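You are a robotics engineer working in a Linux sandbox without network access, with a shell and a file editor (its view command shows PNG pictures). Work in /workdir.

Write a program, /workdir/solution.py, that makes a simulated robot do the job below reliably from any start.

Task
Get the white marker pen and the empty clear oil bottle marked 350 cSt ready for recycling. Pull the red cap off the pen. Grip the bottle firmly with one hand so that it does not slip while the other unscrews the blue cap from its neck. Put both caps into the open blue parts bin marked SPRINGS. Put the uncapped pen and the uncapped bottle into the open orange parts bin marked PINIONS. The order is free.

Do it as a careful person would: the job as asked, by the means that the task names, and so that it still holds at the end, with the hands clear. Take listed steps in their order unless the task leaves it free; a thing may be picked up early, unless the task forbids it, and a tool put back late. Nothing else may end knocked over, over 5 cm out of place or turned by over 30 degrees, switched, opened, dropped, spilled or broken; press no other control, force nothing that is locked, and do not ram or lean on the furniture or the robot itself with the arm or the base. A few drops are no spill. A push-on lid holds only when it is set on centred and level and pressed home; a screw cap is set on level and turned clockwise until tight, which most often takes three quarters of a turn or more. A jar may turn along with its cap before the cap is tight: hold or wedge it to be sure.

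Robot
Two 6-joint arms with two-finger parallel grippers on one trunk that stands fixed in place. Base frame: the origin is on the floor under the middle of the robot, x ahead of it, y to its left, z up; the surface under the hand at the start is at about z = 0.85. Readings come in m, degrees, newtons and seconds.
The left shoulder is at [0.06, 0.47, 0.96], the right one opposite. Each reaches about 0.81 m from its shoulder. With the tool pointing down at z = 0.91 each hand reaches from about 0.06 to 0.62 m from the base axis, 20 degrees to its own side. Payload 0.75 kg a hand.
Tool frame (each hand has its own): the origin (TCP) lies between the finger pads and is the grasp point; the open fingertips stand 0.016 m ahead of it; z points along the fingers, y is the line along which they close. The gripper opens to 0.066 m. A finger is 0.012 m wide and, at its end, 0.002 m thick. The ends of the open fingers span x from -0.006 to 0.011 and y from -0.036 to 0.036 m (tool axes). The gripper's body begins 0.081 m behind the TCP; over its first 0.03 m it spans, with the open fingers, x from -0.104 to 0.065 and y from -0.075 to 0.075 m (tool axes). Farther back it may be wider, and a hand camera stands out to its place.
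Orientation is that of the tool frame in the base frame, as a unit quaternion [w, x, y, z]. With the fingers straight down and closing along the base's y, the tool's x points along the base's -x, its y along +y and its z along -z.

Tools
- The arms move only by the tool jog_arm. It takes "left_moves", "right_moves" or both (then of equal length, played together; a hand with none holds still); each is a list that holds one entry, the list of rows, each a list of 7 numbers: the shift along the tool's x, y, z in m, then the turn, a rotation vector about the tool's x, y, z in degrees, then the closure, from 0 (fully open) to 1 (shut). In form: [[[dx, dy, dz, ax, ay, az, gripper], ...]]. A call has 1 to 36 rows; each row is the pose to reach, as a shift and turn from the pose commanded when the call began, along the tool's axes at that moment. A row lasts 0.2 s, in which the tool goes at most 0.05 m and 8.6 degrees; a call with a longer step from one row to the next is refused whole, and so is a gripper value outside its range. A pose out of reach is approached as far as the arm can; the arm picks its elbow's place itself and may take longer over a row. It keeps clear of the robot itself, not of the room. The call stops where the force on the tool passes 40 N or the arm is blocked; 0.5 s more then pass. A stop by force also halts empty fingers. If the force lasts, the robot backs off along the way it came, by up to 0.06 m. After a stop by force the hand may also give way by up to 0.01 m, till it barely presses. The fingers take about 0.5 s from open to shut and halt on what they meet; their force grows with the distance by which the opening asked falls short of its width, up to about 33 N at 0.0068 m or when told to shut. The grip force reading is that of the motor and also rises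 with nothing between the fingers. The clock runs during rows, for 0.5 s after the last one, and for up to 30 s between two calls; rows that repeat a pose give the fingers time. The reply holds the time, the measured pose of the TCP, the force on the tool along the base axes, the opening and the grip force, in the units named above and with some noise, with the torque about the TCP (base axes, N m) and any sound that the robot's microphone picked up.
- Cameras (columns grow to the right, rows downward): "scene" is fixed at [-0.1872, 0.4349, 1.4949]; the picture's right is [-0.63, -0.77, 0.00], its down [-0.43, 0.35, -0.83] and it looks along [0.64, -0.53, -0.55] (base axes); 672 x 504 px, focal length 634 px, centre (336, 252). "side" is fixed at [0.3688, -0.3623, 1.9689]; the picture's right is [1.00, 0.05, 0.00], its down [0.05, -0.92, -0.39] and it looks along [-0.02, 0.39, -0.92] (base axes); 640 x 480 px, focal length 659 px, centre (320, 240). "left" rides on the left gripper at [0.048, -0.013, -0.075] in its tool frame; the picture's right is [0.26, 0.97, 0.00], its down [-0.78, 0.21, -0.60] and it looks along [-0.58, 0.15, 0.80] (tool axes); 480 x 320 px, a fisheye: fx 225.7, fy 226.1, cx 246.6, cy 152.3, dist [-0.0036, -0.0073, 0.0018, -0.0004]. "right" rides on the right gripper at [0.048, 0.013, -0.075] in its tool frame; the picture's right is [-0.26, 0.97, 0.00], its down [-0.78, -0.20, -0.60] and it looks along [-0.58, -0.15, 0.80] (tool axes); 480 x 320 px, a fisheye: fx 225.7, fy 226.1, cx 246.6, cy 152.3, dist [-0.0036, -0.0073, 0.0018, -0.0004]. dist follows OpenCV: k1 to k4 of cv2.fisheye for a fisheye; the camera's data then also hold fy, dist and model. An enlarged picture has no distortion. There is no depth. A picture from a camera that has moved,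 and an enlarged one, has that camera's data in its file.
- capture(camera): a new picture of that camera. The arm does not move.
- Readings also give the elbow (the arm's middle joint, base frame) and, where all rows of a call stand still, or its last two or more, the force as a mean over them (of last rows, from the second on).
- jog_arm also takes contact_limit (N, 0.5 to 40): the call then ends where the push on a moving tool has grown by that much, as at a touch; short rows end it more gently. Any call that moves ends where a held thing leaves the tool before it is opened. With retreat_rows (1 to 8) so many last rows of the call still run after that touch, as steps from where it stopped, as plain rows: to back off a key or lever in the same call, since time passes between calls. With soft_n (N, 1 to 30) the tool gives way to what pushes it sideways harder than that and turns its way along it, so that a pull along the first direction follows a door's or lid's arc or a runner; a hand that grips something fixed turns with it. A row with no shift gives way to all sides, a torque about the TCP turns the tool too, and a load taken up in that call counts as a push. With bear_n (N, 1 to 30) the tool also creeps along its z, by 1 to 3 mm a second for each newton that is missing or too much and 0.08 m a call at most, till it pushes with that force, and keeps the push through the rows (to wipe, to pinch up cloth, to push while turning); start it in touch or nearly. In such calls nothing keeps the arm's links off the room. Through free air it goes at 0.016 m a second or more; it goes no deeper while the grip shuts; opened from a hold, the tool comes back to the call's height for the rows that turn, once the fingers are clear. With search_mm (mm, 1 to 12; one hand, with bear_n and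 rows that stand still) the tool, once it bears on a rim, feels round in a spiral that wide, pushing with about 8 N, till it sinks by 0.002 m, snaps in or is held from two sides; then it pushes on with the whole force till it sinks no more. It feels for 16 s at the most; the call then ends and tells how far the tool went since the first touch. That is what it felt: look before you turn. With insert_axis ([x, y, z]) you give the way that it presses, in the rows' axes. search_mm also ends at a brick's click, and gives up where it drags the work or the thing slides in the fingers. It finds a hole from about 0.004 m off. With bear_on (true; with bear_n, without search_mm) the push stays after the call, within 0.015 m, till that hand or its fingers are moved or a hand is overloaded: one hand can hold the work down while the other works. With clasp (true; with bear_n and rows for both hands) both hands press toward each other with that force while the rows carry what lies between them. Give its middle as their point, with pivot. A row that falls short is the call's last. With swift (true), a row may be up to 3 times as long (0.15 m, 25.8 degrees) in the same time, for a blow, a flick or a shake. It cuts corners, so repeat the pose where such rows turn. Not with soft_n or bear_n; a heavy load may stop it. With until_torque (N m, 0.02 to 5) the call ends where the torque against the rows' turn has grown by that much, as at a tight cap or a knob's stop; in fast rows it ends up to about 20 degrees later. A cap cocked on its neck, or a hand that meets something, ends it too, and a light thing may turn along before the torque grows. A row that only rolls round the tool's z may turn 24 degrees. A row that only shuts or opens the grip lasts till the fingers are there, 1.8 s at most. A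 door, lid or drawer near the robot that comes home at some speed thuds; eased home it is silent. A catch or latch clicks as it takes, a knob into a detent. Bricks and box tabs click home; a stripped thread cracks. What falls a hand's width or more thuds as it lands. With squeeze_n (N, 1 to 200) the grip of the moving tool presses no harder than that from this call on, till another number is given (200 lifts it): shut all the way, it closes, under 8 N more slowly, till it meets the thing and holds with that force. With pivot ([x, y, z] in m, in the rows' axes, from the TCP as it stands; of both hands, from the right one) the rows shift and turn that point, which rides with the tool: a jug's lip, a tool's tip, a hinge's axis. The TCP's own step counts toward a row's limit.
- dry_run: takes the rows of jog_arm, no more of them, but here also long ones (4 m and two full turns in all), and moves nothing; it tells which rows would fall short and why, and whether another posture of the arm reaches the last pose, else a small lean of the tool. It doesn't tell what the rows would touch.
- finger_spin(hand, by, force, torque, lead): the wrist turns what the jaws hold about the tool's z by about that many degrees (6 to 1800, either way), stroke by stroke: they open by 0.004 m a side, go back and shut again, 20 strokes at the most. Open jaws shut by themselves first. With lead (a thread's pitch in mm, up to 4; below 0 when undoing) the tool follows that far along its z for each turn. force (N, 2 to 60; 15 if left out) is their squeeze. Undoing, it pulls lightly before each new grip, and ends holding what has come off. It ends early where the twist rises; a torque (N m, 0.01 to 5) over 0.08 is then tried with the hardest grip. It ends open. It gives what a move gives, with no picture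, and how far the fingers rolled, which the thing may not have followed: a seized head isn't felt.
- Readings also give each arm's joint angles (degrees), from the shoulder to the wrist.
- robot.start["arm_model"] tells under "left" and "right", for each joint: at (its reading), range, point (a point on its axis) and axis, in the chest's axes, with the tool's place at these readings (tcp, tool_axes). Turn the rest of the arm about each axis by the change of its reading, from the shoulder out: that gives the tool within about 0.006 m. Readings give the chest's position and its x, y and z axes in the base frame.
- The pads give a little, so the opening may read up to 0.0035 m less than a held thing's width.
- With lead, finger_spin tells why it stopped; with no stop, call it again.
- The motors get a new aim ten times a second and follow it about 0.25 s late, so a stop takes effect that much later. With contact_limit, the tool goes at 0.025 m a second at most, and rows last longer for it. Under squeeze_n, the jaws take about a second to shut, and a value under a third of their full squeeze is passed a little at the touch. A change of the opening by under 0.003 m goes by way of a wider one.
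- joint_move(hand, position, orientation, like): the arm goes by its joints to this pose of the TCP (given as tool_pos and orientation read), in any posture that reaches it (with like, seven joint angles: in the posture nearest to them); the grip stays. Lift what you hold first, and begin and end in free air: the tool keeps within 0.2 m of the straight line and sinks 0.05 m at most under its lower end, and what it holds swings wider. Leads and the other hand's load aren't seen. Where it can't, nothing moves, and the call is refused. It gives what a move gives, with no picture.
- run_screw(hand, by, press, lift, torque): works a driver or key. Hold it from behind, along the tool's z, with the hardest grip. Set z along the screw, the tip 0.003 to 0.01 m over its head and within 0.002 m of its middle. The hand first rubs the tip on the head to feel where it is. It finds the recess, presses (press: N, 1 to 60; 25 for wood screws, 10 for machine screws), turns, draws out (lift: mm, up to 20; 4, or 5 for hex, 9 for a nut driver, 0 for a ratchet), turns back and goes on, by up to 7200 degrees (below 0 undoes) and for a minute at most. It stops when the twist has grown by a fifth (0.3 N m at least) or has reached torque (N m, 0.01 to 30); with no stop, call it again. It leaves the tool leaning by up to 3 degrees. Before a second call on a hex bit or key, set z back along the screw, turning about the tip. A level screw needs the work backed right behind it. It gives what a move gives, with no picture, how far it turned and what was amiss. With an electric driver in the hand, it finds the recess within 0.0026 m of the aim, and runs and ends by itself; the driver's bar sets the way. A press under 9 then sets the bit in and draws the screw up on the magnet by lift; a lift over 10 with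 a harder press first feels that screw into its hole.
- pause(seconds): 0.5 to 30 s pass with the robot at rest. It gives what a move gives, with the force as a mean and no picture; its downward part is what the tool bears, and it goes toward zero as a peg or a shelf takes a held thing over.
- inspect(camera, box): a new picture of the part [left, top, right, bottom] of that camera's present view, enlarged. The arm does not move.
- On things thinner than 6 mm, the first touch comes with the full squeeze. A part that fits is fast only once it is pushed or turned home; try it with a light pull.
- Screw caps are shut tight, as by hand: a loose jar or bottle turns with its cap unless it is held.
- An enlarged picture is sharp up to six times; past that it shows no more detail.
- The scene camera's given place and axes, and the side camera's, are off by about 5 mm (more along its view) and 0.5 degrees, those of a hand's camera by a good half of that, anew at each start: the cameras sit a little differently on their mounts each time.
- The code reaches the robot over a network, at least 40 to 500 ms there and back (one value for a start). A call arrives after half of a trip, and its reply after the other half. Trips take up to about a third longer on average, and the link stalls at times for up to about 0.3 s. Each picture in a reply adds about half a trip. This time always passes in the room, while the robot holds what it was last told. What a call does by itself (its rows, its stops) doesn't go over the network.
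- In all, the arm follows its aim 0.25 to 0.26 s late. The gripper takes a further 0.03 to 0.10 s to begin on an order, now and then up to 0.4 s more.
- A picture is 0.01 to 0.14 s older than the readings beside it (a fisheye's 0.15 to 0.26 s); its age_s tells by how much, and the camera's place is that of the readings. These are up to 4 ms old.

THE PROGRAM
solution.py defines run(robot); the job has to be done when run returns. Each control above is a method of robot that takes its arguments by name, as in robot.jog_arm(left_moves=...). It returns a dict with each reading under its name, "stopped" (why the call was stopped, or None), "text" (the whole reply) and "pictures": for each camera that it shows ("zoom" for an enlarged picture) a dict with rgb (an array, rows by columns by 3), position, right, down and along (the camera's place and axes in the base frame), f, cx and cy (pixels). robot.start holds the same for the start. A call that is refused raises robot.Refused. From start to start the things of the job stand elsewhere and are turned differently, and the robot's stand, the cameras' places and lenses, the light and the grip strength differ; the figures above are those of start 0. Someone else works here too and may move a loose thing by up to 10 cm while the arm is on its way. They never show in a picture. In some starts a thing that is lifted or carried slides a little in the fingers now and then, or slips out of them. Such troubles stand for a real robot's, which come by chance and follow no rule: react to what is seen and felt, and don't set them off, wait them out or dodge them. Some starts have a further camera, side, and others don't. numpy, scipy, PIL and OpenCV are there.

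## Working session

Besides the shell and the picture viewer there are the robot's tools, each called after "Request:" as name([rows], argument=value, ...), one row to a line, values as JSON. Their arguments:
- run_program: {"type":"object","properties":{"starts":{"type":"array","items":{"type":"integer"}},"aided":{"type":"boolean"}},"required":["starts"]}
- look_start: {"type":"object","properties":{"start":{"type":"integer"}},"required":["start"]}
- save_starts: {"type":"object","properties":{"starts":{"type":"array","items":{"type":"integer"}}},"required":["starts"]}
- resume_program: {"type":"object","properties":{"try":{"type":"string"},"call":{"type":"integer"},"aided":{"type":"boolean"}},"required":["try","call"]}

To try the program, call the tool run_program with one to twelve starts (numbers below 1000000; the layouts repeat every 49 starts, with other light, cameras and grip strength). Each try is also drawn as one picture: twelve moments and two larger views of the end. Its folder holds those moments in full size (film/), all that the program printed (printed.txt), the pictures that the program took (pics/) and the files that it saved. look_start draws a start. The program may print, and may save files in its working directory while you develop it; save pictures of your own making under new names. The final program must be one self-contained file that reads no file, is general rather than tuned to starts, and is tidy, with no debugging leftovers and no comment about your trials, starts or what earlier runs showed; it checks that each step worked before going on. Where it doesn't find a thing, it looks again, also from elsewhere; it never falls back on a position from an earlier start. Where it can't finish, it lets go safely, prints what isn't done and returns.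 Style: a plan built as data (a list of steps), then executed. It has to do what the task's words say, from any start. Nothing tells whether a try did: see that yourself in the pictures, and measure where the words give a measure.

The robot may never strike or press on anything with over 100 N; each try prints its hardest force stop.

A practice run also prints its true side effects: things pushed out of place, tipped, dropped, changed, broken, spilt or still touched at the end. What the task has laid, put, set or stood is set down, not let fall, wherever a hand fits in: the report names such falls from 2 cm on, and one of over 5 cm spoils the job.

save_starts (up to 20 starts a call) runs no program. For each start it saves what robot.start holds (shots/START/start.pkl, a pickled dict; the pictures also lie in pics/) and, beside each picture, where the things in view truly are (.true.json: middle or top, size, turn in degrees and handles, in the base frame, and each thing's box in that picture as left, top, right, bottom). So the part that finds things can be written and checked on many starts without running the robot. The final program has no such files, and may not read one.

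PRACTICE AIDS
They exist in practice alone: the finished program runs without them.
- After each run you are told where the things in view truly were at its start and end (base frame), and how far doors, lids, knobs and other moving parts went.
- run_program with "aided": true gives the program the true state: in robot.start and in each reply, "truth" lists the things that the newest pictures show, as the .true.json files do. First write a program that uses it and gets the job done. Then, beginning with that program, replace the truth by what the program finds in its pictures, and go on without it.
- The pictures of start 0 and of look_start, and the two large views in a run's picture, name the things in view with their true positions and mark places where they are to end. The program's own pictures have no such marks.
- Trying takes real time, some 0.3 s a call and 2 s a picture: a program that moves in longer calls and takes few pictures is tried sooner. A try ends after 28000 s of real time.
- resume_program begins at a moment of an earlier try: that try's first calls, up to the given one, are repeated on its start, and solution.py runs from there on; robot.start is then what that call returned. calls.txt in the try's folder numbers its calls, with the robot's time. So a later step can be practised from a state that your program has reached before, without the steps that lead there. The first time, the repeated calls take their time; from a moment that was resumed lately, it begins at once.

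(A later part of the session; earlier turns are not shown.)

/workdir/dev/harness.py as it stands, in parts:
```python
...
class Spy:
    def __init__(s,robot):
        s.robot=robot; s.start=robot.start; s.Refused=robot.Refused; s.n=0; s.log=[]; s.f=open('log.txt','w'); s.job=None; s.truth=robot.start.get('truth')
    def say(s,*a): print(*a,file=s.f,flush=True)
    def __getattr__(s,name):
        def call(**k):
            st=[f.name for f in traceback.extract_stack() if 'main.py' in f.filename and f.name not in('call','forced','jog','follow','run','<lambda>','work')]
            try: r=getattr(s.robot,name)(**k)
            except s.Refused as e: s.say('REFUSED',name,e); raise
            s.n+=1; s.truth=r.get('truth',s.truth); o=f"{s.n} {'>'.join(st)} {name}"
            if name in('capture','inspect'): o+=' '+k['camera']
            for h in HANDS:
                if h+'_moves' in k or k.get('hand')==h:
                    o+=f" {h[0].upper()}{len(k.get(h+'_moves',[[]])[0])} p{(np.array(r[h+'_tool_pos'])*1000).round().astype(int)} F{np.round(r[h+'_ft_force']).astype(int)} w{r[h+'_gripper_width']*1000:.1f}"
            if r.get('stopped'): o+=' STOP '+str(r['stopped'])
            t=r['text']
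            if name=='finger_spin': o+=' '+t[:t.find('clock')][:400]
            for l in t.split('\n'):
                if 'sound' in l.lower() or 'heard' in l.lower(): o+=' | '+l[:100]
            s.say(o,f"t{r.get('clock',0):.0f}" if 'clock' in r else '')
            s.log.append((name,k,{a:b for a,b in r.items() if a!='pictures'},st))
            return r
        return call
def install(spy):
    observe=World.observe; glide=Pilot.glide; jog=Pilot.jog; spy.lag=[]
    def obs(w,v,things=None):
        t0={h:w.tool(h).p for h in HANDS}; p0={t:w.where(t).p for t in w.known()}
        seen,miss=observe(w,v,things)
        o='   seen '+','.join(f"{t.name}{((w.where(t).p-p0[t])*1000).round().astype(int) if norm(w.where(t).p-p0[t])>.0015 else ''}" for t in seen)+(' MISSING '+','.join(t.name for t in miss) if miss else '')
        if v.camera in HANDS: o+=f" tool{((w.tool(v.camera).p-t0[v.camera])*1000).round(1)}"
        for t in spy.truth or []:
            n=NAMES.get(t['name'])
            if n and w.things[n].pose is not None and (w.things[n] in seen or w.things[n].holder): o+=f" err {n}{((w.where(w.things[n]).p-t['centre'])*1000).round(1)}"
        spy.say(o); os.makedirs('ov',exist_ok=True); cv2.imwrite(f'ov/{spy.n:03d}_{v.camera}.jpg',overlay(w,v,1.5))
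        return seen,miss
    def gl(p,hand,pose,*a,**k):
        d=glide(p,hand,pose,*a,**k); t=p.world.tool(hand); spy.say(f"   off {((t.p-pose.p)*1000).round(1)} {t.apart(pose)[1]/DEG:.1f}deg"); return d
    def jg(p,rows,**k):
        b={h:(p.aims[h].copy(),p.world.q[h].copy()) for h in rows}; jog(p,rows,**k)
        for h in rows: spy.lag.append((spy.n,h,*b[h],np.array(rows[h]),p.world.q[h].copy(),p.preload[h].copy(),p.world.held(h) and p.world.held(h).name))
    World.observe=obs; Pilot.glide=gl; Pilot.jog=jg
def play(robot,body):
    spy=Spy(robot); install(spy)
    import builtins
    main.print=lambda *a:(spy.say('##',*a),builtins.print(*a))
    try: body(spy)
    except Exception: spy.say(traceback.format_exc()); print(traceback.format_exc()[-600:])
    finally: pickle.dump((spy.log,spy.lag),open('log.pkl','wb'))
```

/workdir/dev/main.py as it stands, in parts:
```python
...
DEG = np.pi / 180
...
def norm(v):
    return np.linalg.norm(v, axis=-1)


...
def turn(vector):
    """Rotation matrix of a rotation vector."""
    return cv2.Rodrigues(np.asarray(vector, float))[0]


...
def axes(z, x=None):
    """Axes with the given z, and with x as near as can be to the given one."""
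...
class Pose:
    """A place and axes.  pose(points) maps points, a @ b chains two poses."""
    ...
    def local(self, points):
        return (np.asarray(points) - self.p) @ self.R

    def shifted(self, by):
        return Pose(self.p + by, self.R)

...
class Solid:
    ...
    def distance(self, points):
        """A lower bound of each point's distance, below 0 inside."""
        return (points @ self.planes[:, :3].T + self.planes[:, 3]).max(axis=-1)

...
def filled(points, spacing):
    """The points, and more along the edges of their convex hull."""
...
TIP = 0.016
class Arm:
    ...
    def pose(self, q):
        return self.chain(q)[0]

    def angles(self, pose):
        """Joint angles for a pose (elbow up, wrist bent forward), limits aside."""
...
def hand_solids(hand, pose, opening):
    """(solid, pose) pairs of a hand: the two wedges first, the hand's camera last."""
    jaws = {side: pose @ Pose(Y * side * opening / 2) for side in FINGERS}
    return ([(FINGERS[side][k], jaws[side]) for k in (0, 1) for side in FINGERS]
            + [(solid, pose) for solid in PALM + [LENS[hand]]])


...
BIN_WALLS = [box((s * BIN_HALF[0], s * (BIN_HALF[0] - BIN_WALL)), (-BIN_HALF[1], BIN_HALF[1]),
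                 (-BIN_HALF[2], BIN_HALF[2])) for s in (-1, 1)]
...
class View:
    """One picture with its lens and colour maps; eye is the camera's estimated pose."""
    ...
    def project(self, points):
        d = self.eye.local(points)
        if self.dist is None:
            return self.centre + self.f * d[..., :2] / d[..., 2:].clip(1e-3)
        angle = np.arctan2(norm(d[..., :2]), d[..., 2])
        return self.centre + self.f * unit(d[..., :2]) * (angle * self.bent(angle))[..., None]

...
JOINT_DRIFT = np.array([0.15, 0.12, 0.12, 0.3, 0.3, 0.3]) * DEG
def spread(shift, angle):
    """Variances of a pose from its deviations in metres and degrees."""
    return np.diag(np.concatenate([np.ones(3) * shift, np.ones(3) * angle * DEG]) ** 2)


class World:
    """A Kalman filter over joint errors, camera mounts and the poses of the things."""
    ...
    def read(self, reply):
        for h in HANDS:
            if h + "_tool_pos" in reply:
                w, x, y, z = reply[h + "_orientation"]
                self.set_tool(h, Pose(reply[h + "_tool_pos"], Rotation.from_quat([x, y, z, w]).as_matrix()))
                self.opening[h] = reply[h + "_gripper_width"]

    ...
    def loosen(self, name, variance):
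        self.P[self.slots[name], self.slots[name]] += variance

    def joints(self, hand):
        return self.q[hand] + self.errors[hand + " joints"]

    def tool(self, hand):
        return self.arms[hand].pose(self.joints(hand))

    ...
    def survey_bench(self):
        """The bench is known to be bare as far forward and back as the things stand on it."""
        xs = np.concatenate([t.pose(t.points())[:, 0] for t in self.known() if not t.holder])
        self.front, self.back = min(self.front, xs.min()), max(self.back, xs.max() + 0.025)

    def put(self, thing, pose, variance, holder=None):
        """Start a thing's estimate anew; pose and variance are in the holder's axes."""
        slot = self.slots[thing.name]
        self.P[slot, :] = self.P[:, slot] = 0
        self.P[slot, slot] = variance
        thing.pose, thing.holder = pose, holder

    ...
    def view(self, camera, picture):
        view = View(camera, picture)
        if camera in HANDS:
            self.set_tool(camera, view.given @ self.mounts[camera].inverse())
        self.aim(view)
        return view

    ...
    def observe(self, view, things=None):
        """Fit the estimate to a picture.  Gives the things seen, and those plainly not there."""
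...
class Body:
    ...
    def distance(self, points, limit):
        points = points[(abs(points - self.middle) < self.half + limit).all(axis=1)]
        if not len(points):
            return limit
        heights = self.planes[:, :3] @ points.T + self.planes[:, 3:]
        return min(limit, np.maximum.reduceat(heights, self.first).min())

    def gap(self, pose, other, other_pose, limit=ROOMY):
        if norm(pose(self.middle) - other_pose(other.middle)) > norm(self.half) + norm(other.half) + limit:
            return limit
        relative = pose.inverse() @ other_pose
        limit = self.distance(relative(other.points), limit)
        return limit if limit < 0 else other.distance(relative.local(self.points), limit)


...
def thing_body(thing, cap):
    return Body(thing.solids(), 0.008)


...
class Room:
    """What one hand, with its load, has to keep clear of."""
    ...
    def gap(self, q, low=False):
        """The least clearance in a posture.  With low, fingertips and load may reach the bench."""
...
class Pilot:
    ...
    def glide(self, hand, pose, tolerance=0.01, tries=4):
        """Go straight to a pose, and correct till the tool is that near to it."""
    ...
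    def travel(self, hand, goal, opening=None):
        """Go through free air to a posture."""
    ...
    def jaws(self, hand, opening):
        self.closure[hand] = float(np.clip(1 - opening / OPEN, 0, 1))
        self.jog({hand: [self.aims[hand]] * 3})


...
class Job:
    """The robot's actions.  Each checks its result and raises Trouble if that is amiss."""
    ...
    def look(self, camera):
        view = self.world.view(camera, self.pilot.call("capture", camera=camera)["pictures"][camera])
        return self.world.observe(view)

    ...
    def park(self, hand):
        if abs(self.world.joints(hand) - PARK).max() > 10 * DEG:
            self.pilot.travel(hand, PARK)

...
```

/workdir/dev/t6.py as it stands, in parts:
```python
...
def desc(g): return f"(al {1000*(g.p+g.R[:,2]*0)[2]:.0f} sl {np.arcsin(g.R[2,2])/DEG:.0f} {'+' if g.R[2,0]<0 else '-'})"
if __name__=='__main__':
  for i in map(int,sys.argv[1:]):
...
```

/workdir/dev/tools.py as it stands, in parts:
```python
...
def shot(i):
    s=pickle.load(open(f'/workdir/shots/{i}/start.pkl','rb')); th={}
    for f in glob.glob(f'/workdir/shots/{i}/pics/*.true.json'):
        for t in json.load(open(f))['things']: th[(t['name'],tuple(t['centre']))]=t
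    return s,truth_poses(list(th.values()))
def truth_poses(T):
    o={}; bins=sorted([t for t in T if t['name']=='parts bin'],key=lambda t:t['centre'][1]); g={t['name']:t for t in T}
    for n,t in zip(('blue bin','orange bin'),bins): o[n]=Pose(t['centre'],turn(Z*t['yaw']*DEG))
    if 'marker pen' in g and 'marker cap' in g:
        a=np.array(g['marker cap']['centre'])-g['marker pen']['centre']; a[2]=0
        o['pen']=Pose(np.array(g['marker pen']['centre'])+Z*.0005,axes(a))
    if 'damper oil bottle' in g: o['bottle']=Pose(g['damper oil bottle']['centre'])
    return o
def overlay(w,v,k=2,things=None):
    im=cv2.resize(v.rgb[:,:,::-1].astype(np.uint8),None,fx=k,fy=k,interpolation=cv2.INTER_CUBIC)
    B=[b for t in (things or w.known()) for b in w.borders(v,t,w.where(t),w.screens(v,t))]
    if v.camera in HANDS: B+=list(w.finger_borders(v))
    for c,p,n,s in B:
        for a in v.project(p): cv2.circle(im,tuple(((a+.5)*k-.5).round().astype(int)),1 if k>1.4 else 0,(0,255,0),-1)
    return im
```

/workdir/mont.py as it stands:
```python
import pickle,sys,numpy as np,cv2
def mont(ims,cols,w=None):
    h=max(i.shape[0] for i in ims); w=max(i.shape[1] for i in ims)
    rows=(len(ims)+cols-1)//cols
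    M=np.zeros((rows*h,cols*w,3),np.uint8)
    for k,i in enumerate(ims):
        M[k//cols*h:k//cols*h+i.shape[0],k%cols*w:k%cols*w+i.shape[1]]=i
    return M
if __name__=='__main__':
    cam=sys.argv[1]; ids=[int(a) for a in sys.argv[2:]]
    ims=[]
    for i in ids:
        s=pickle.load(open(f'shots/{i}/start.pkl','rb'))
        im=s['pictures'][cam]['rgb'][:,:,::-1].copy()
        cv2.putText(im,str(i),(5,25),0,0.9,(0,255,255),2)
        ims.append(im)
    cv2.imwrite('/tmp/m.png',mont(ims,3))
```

View /tmp/m1.png

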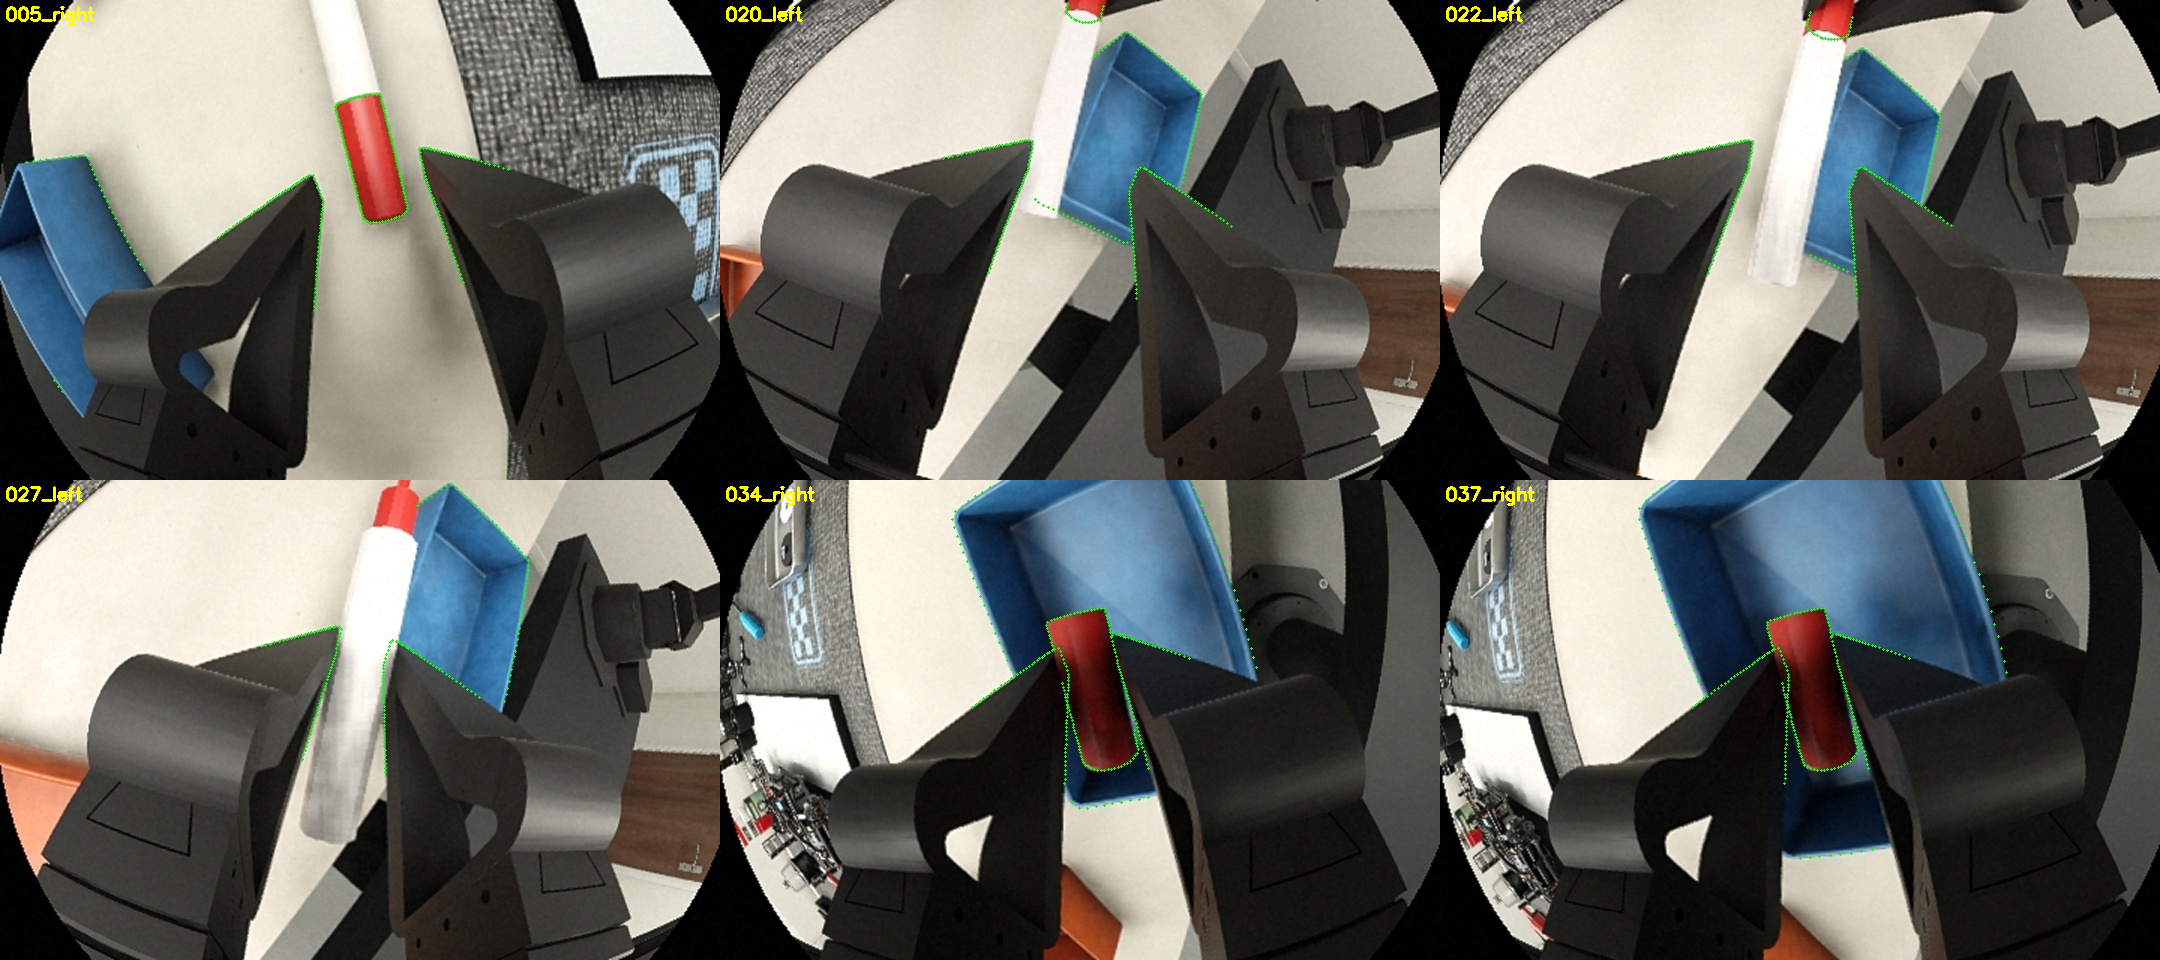

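View /tmp/m.png

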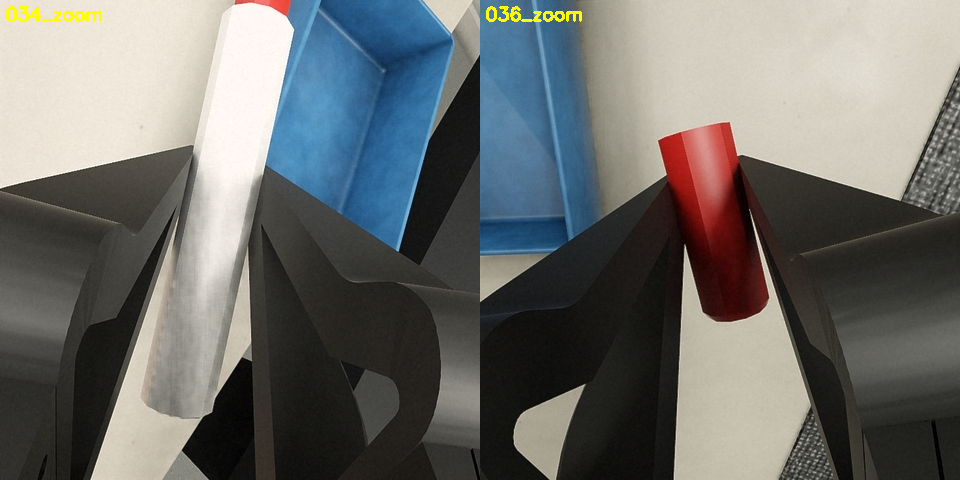

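View /workdir/runs/009_start0/film.png

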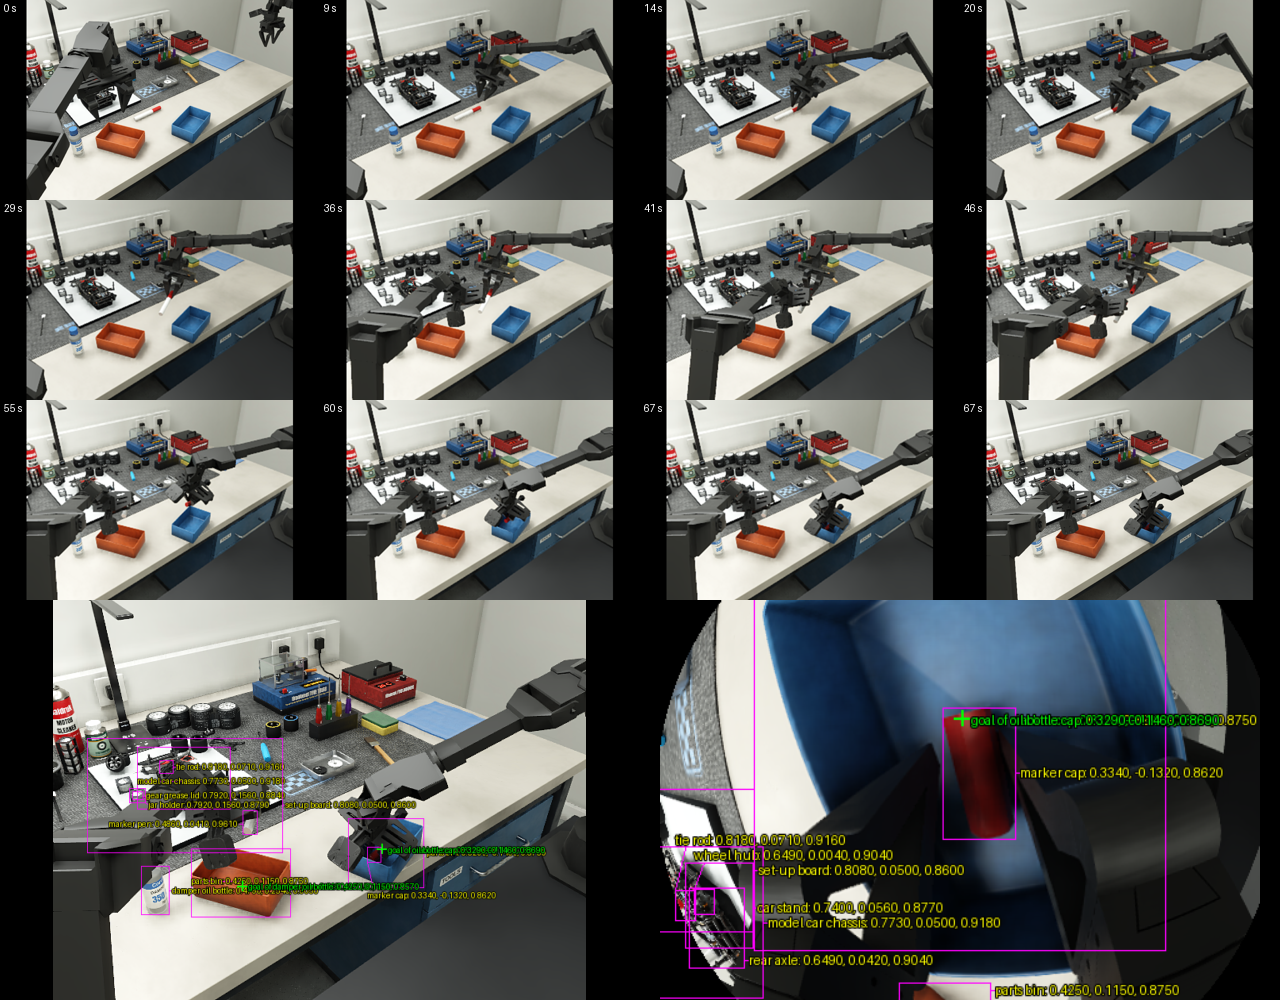

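```bash
cd /workdir && python3 - <<'E'
s=open('dev/harness.py').read()
s=s.replace("s.log.append((name,k,{a:b for a,b in r.items() if a!='pictures'},st))","s.log.append((name,k,{a:b for a,b in r.items() if a!='pictures'},st)); s.events.append(('read',s.log[-1][2]))")
s=s.replace("s.n=0; s.log=[];","s.n=0; s.log=[]; s.events=[];")
s=s.replace("        seen,miss=observe(w,v,things)\n","        spy.events.append(('see',spy.n,v.camera,v.picture,snap(w)))\n        seen,miss=observe(w,v,things)\n")
s=s.replace("def install(spy):","""def snap(w): return dict(errors={k:e.copy() for k,e in w.errors.items()},P=w.P.copy(),q=dict(w.q),opening=dict(w.opening),fb=(w.front,w.back),things={n:(t.pose and (t.pose.p,t.pose.R),t.holder,bool(t.cap)) for n,t in w.things.items()})
def install(spy):
    vi=View.__init__
    def init(v,c,p): vi(v,c,p); v.picture=p
    View.__init__=init""")
s=s.replace("pickle.dump((spy.log,spy.lag),open('log.pkl','wb'))","pickle.dump((spy.log,spy.lag),open('log.pkl','wb')); pickle.dump((robot.start,spy.events),open('events.pkl','wb'))")
open('dev/harness.py','w').write(s)
E
cat > dev/t8.py <<'E'
from tools import *
from PIL import Image
R='/workdir/runs/009_start0/'
log,lag=pickle.load(open(R+'log.pkl','rb'))
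def pic(n):
    p=json.load(open(R+f'pics/{n}.json')); p['rgb']=np.array(Image.open(R+f'pics/{n}.png').convert('RGB')); return p
print({k:v for k,v in pic('046_right').items() if k!='rgb'})
s,T=shot(0); w=World(s)
for n,p in T.items(): w.put(w.things[n],p,spread(.0003,.2))
for c,p in s['pictures'].items(): w.observe(w.view(c,p))
for n,k in (('004_right',2),('006_right',4)):
    w.read(log[k-1][2]); w.observe(w.view('right',pic(n))); print(w.errors['right joints']/DEG,w.errors['right'][:3]*1000)
w.things['pen'].pose=None; ims=[]
for n,k in (('042_right',33),('046_right',36)):
    w.read(log[k-1][2]); w.loosen('right joints',np.diag(JOINT_DRIFT**2)*9); v=w.view('right',pic(n)); print(w.observe(v)); print(w.errors['right joints']/DEG,w.errors['right'][:3]*1000); ims.append(overlay(w,v,2))
for k in (38,39,40,41):
    w.read(log[k-1][2]); r=Room(w,'right',alone=True); print(k,r.gap(w.joints('right'),True)*1000,w.things['blue bin'].pose.local(w.tool('right').p)*1000,[t['centre'] for t in log[k-1][2]['truth'] if t['name']=='parts bin'])
print(w.things['blue bin'].pose.R.T@w.tool('right').R*10)
cv2.imwrite('/tmp/m.png',mont(ims,2))
E
cd dev; python3 t8.py
```

```text
{'position': [0.3021, -0.1535, 0.9886], 'right': [-0.9556, 0.1031, -0.2762], 'down': [-0.0054, 0.9306, 0.366], 'along': [0.2948, 0.3513, -0.8886], 'f': 225.7, 'cx': 246.6, 'cy': 152.3, 'fy': 226.1, 'dist': [-0.0036, -0.0073, 0.0018, -0.0004], 'model': 'fisheye', 'age_s': 0.184}
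[-0.4  0.2 -0.3 -0.9  1.1 -2.4] [-2.3 -1.1 -1.3]
[-0.3  0.3 -0.4 -0.9  1.2 -2.4] [-2.2 -1.  -1.3]
({<main.Thing object at 0x7fbae64c5bd0>}, set())
[-0.3  0.1 -0.4 -1.2  1.9 -2.3] [-2.3 -1.  -1.3]
({<main.Thing object at 0x7fbae64c5bd0>}, set())
[-0.2  0.2 -0.4 -1.3  1.9 -2.4] [-2.2 -1.  -1.3]
38 -201.8520543704594 [1.2 9.3 9.4] [[0.332, -0.145, 0.875], [0.425, 0.115, 0.875]]
39 -203.39884707254464 [ 2.5 10.5  7.9] [[0.332, -0.145, 0.875], [0.425, 0.115, 0.875]]
40 -213.78222942354284 [ 3.2 10.7 -2.7] [[0.332, -0.145, 0.875], [0.425, 0.115, 0.875]]
41 -214.85549125265203 [ 4.1 10.  -2.8] [[0.329, -0.146, 0.875], [0.425, 0.115, 0.875]]
[[-1.8 -9.7  1.4]
 [-9.2  1.2 -3.7]
 [ 3.4 -2.  -9.2]]
```

```bash
cd /workdir/dev; sed -i "s/^w.things\['pen'\].pose=None/w.survey_bench(); w.things['pen'].pose=None/" t8.py; cat >> t8.py <<'E'
B=w.things['blue bin']; pts=B.pose(thing_body(B,None).points)
for k,(sol,pose) in enumerate(hand_solids('right',w.tool('right'),w.opening['right'])):
    d=sol.distance(pose.local(pts)); print(k,round(d.min()*1000,1),w.tool('right').local(pts[d.argmin()])*1000)
E
python3 t8.py | tail -18
```

```text
38 12.143966239551911 [1.2 9.3 9.4] [[0.332, -0.145, 0.875], [0.425, 0.115, 0.875]]
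39 12.529420450333236 [ 2.5 10.5  7.9] [[0.332, -0.145, 0.875], [0.425, 0.115, 0.875]]
40 9.12465212408154 [ 3.2 10.7 -2.7] [[0.332, -0.145, 0.875], [0.425, 0.115, 0.875]]
41 6.0063490961416095 [ 4.1 10.  -2.8] [[0.329, -0.146, 0.875], [0.425, 0.115, 0.875]]
[[-1.8 -9.7  1.4]
 [-9.2  1.2 -3.7]
 [ 3.4 -2.  -9.2]]
0 8.7 [-21.3 -41.8 -29.1]
1 7.3 [ 16.7  41.9 -33.1]
2 9.0 [-28.6 -40.9 -32.1]
3 7.7 [-19.6  46.6 -47.7]
4 20.9 [-40.9  52.3 -56.9]
5 36.1 [-40.9  52.3 -56.9]
6 58.1 [-40.9  52.3 -56.9]
7 53.1 [-40.9  52.3 -56.9]
8 28.2 [-42.3  44.6 -55.8]
9 72.3 [-43.8  36.9 -54.7]
10 47.3 [ 67.6  35.4 -12.6]
```

View /tmp/m.png

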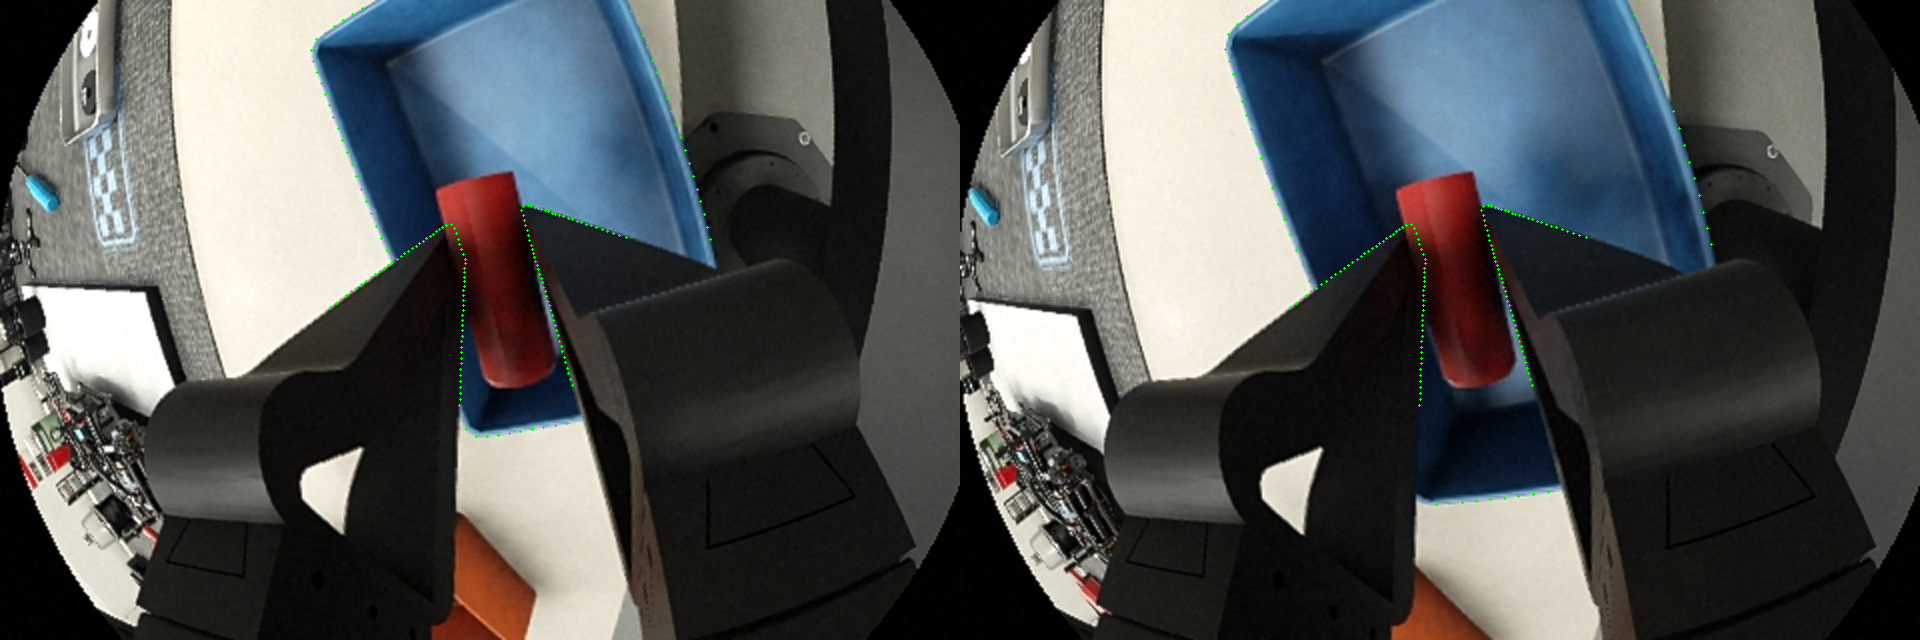

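```bash
cd /workdir/dev; cat > t9.py <<'E'
from tools import *
from PIL import Image
def draw(w,v,h,k,which=range(11),crop=None):
    im=cv2.resize((255*(v.rgb[:,:,::-1]/255)**.6).astype(np.uint8),None,fx=k,fy=k,interpolation=cv2.INTER_CUBIC)
    for j,(sol,pose) in enumerate(hand_solids(h,w.tool(h),w.opening[h])):
        if j in which:
            for a in v.project(pose(filled(sol.points,.002))): cv2.circle(im,tuple(((a+.5)*k-.5).round().astype(int)),1,(0,255,0) if j<2 else (0,255,255) if j<4 else (255,0,255),-1)
    return im
if __name__=='__main__':
    R='/workdir/runs/009_start0/'
    log,lag=pickle.load(open(R+'log.pkl','rb'))
    def pic(n):
        p=json.load(open(R+f'pics/{n}.json')); p['rgb']=np.array(Image.open(R+f'pics/{n}.png').convert('RGB')); return p
    s,T=shot(0); w=World(s)
    for n,p in T.items(): w.put(w.things[n],p,spread(.0003,.2))
    for c,p in s['pictures'].items(): w.observe(w.view(c,p))
    w.read(log[1][2]); v=w.view('right',pic('004_right')); w.observe(v)
    cv2.imwrite('/tmp/m.png',draw(w,v,'right',3.5,range(4)))
E
python3 t9.py; ls ../runs/006_start2/pics ../runs/004_start2/pics | grep -v json | tr '\n' ' '; cat handshape.py
```

```text
../runs/004_start2/pics: 000_left.png 000_right.png 000_scene.png 000_side.png 004_left.png 005_zoom.png 006_zoom.png 007_zoom.png 008_zoom.png 009_zoom.png  ../runs/006_start2/pics: 000_left.png 000_right.png 000_scene.png 000_side.png 006_zoom.png 007_right.png 011_zoom.png 012_right.png 017_zoom.png 018_right.png 023_zoom.png 024_right.png 026_right.png 027_zoom.png 029_right.png 030_zoom.png 033_right.png 034_zoom.png 036_right.png 037_zoom.png 039_right.png 040_zoom.png import pickle,sys; sys.path.insert(0,'dev'); sys.path.insert(0,'.')
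from vis import *
from mont import mont
log=pickle.load(open(sys.argv[1]+'/log.pkl','rb')); ims=[]
for k,(n,a,r) in enumerate(log):
    if n=='inspect' and a['camera']=='scene':
        rd=log[k-1][2]; p=np.array(rd['right_tool_pos']); R=q2R(rd['right_orientation']); v=View(r['pictures']['zoom'])
        d=R.T@unit(p-v.C); ax=1 if abs(d[0])>abs(d[1]) else 0
        S=4000; u,w=np.meshgrid(np.arange(-.125,.125,1/S),np.arange(-.225,.035,1/S))
        P=p+u.reshape(-1,1)*R[:,ax]+w.reshape(-1,1)*R[:,2]
        im=sample(v.rgb[:,:,::-1].copy(),v.project(P).reshape(*u.shape,2),0); im=(255*(im/255.)**.6).astype(np.uint8)
        for t in range(-120,121,20): cv2.line(im,(500+4*t,0),(500+4*t,1040),(0,0,255) if t==0 else (0,200,0),1); cv2.putText(im,str(t),(503+4*t,15),0,.5,(255,0,0),1)
        for t in range(-220,21,20): cv2.line(im,(0,900+4*t),(1000,900+4*t),(0,0,255) if t==0 else (0,200,0),1); cv2.putText(im,str(t),(3,897+4*t),0,.5,(255,0,0),1)
        ims.append(im)
cv2.imwrite('/tmp/m.png',mont([ims[1],ims[2]],2))
```

View /tmp/m.png

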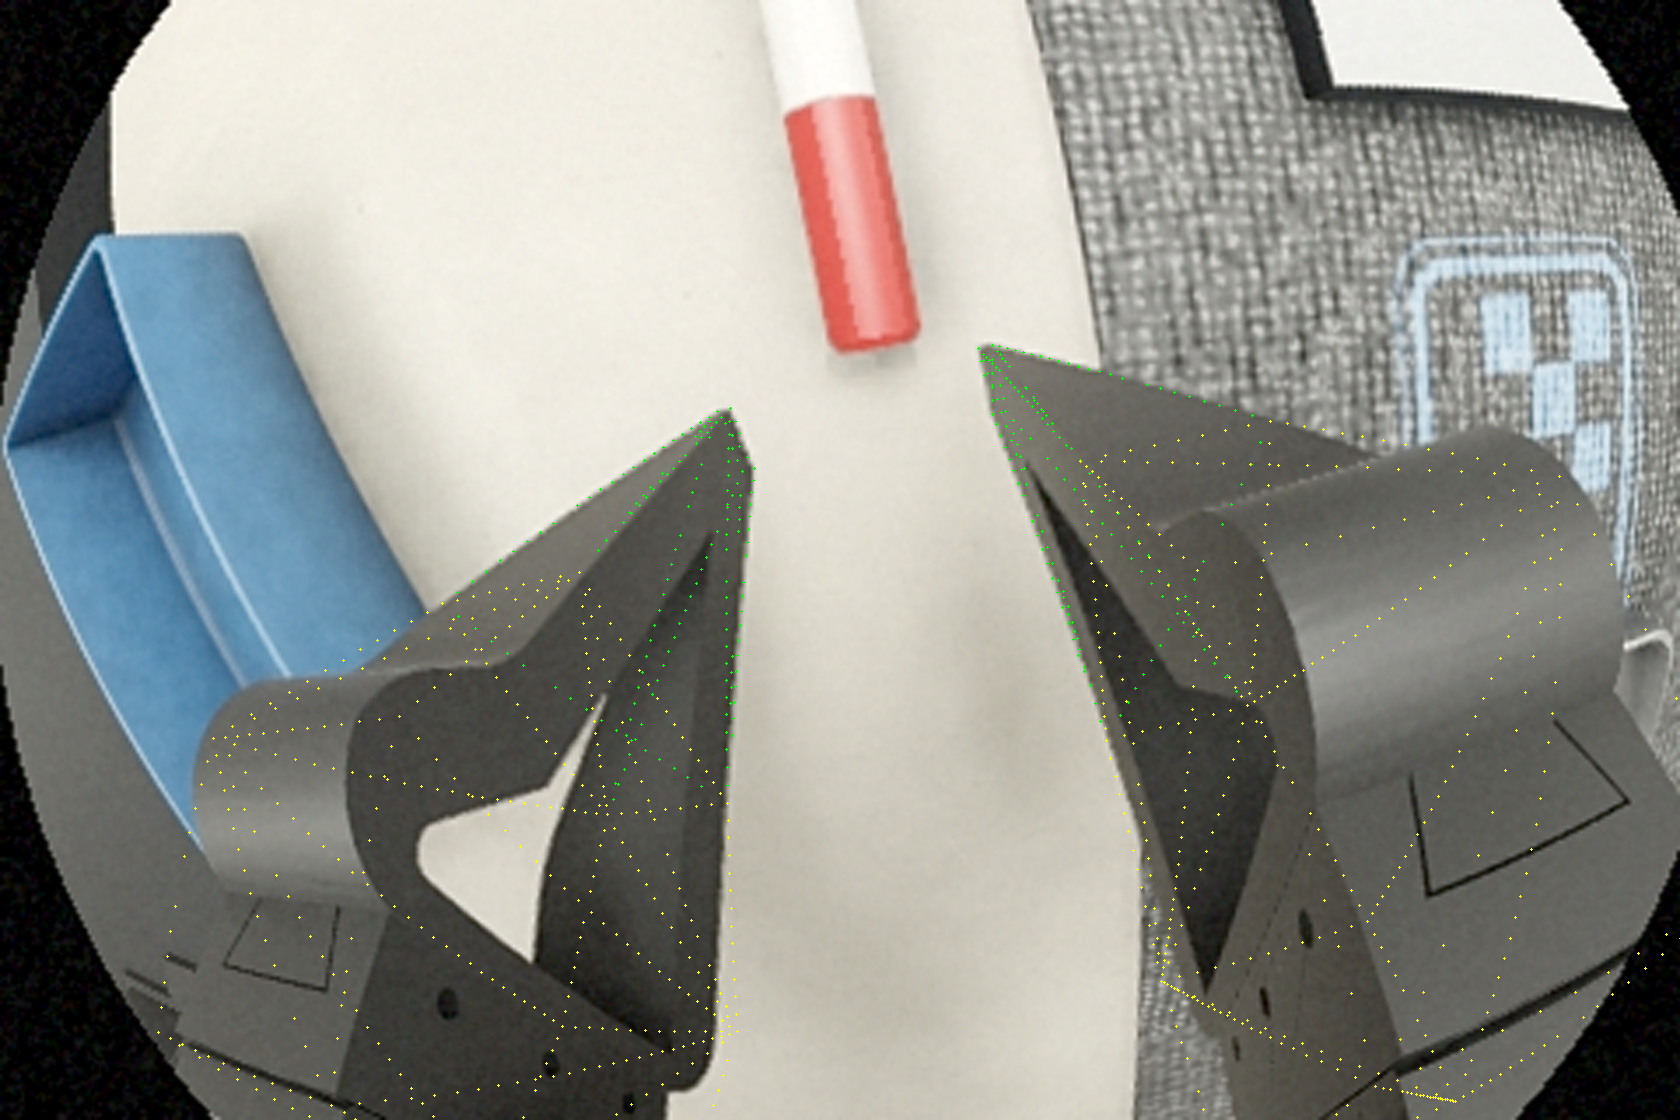

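```bash
cd /workdir && cat > solution.py <<'E'
import sys; sys.path.insert(0,'/workdir/dev')
from harness import *
def body(robot):
    job=Job(robot); w=job.world; P=job.pilot; h='right'
    for n,p in truth_poses(robot.start['truth']).items(): w.put(w.things[n],p,spread(.0004,.3))
    w.survey_bench(); B=w.things['blue bin']
    for v in job.views: w.observe(v)
    job.park('left')
    def truth():
        t=min((t for t in robot.truth if t['name']=='parts bin'),key=lambda t:norm(np.array(t['centre'])-B.pose.p)); w.put(B,Pose(t['centre'],turn(Z*t['yaw']*DEG)),spread(.0004,.3))
    first=True
    for side,off,tip,tilt in ((1,.012,.035,0),(-1,.012,.025,0),(1,.006,.015,0),(-1,.006,.007,0),(1,.006,.012,25),(-1,.006,.012,-25)):
        tool=B.pose@Pose([side*off,0,tip-.025],turn(X*tilt*DEG)@axes(-Z,-Y))@Pose(-Z*TIP)
        if first: P.travel(h,w.arms[h].angles(tool.shifted(Z*.07)),.01); first=False
        P.glide(h,tool.shifted(Z*.06),.003); job.look(h)
        tool=B.pose@Pose([side*off,0,tip-.025],turn(X*tilt*DEG)@axes(-Z,-Y))@Pose(-Z*TIP)
        P.glide(h,tool.shifted(Z*.02),.003); job.look(h); P.glide(h,tool,.002); p0=B.pose
        for op in (.022,.034,.046,.058):
            P.jaws(h,op); truth(); pts=B.pose(filled(BIN_WALLS[0 if side<0 else 1],.002)); 
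            d=np.min([sol.distance(pose.local(pts)) for sol,pose in hand_solids(h,w.tool(h),w.opening[h])],axis=0)
            robot.say('RES',side,tip,tilt,'open',w.opening[h],'bin moved',(p0.local(B.pose.p)*1000).round(1),'gap %.1f'%(d.min()*1000),(w.tool(h).local(pts[d.argmin()])*1000).round(1))
            if norm(B.pose.p-p0.p)>.004: break
        P.jaws(h,.01); truth(); robot.say('RES  after',(p0.local(B.pose.p)*1000).round(1)); P.glide(h,tool.shifted(Z*.06))
def run(robot): play(robot,body)
E
```

```text
(no output)
```

Request:
run_program(starts=[0], aided=true)

```text
start 0: the program ran to its end; ended at 141 s after 86 calls; force stops 0; side effects: none; picture: runs/010_start0/film.png
truly, at the start (base frame, m): marker pen middle [0.51, -0.059, 0.858], turned 0.0 degrees; marker cap middle [0.51, -0.112, 0.859], turned 0.0 degrees; parts bin middle [0.332, -0.145, 0.875], turned 18.0 degrees; parts bin middle [0.425, 0.115, 0.875], turned 121.0 degrees; damper oil bottle middle [0.479, 0.254, 0.905], turned -52.0 degrees; oil bottle cap middle [0.479, 0.254, 0.955], turned -52.0 degrees; microfibre cloth middle [0.673, -0.737, 0.853], its own corners [[0.563, -0.644, 0.853], [0.578, -0.841, 0.853], [0.776, -0.827, 0.856], [0.761, -0.63, 0.853]], 100% lying open; dusting brush middle [0.638, -0.444, 0.858], turned -20.0 degrees; sponge middle [0.75, -0.55, 0.869]
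truly, at the end (base frame, m): marker pen middle [0.51, -0.059, 0.858], turned 0.0 degrees; marker cap middle [0.51, -0.112, 0.859], turned 0.0 degrees; parts bin middle [0.34, -0.145, 0.875], turned 25.0 degrees; parts bin middle [0.425, 0.115, 0.875], turned 121.0 degrees; damper oil bottle middle [0.479, 0.254, 0.905], turned -52.0 degrees; oil bottle cap middle [0.479, 0.254, 0.955], turned -52.0 degrees; wheel hub middle [0.649, 0.004, 0.904], turned to 0.0 degrees (shut 0.0, open 360.0); spur gear middle [0.66, -0.254, 0.859], turned -90.0 degrees; parts tray middle [0.66, -0.28, 0.863], turned -90.0 degrees; rear axle middle [0.649, 0.042, 0.904], turned to 0.0 degrees (shut 0.0, open 360.0); pinion gear middle [0.671, 0.017, 0.907], turned to -0.0 degrees (shut 0.0, open 360.0); spur gear middle [0.66, -0.304, 0.859], turned -90.0 degrees; lap timer reset key middle [0.658, 0.627, 0.866], slid to -0.0 (shut 0.0, open 0.001); lap timer start key middle [0.658, 0.653, 0.866], slid to -0.0 (shut 0.0, open 0.001); battery pack middle [0.65, 0.47, 0.862], turned -83.0 degrees; pocket lap timer middle [0.67, 0.64, 0.859], turned -90.0 degrees
truly, parts that move: lap timer reset key slides from 0 (shut) to 1 (open) mm: -0 at the start, -0 to -0 on the way, -0 at the end; lap timer start key slides from 0 (shut) to 1 (open) mm: -0 at the start, -0 to -0 on the way, -0 at the end; wheel hub turns from 0 (shut) to 360 (open) degrees: 0 at the start, 0 to 0 on the way, 0 at the end; rear axle turns from 0 (shut) to 360 (open) degrees: 0 at the start, 0 to 0 on the way, 0 at the end; pinion gear turns from 0 (shut) to 360 (open) degrees: -0 at the start, -0 to -0 on the way, -0 at the end
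```

```bash
cd /workdir && grep -E "RES|Error|Trouble" runs/010_start0/log.txt
```

```text
RES 1 0.035 0 open 0.0217 bin moved [0.5 0.1 0.1] gap 11.9 [-16.4 -30.7   3.1]
RES 1 0.035 0 open 0.0338 bin moved [0.5 0.1 0.1] gap 6.1 [-10.4 -30.5   3.1]
RES 1 0.035 0 open 0.0457 bin moved [6.8 0.2 0.1] gap 6.3 [-10.5 -36.7   3.1]
RES  after [6.8 0.2 0.1]
RES -1 0.025 0 open 0.0225 bin moved [0.3 0.1 0.1] gap 8.4 [-18.1  32.4  -9.3]
RES -1 0.025 0 open 0.0345 bin moved [0.3 0.1 0.1] gap 3.0 [-12.1  32.6  -9.3]
RES -1 0.025 0 open 0.0465 bin moved [-1.  -0.6  0.1] gap -1.4 [11.2 34.  -9.6]
RES -1 0.025 0 open 0.0585 bin moved [-10.4  -0.7   0.1] gap 1.7 [15.2 43.4 -9.7]
RES  after [-10.4  -0.7   0.1]
RES 1 0.015 0 open 0.0222 bin moved [0.3 0.  0.1] gap 10.9 [-23.7 -39.3 -19.4]
RES 1 0.015 0 open 0.0343 bin moved [0.3 0.  0.1] gap 5.2 [-17.4 -38.9 -19.3]
RES 1 0.015 0 open 0.0462 bin moved [ 8.5 -0.7  0.1] gap 6.6 [-19.3 -46.3 -19.2]
RES  after [ 8.5 -0.7  0.1]
RES -1 0.007 0 open 0.0222 bin moved [0.  0.1 0. ] gap 6.1 [ 23.7  37.9 -29.2]
RES -1 0.007 0 open 0.0345 bin moved [-0.9  0.4  0. ] gap 1.4 [ 19.3  38.8 -29.2]
RES -1 0.007 0 open 0.045 bin moved [-3.1  0.1  0. ] gap -1.3 [ 15.5  41.1 -29.1]
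RES -1 0.007 0 open 0.0455 bin moved [-3.1  0.1  0. ] gap -1.5 [-14.3  41.1 -29. ]
RES  after [-3.1  0.1  0. ]
RES 1 0.012 25 open 0.0222 bin moved [ 0.  -0.9  0.2] gap 4.4 [ 26.8 -39.2 -39.3]
RES 1 0.012 25 open 0.0343 bin moved [ 8.8 -3.   0.2] gap 8.5 [ 32.  -50.4 -41.6]
RES  after [ 8.8 -3.   0.2]
RES -1 0.012 -25 open 0.0222 bin moved [ 0.1 -0.1  0.1] gap 4.2 [-25.2  38.6 -38.4]
RES -1 0.012 -25 open 0.0343 bin moved [ 0.1 -0.1  0.1] gap -0.5 [-18.2  38.5 -34.7]
RES -1 0.012 -25 open 0.042 bin moved [-1.3  1.6  0.1] gap -0.8 [-17.8  42.  -34.5]
RES -1 0.012 -25 open 0.0425 bin moved [-1.3  1.6  0.1] gap -0.7 [-17.7  42.3 -34.3]
RES  after [-1.3  1.6  0.1]
```

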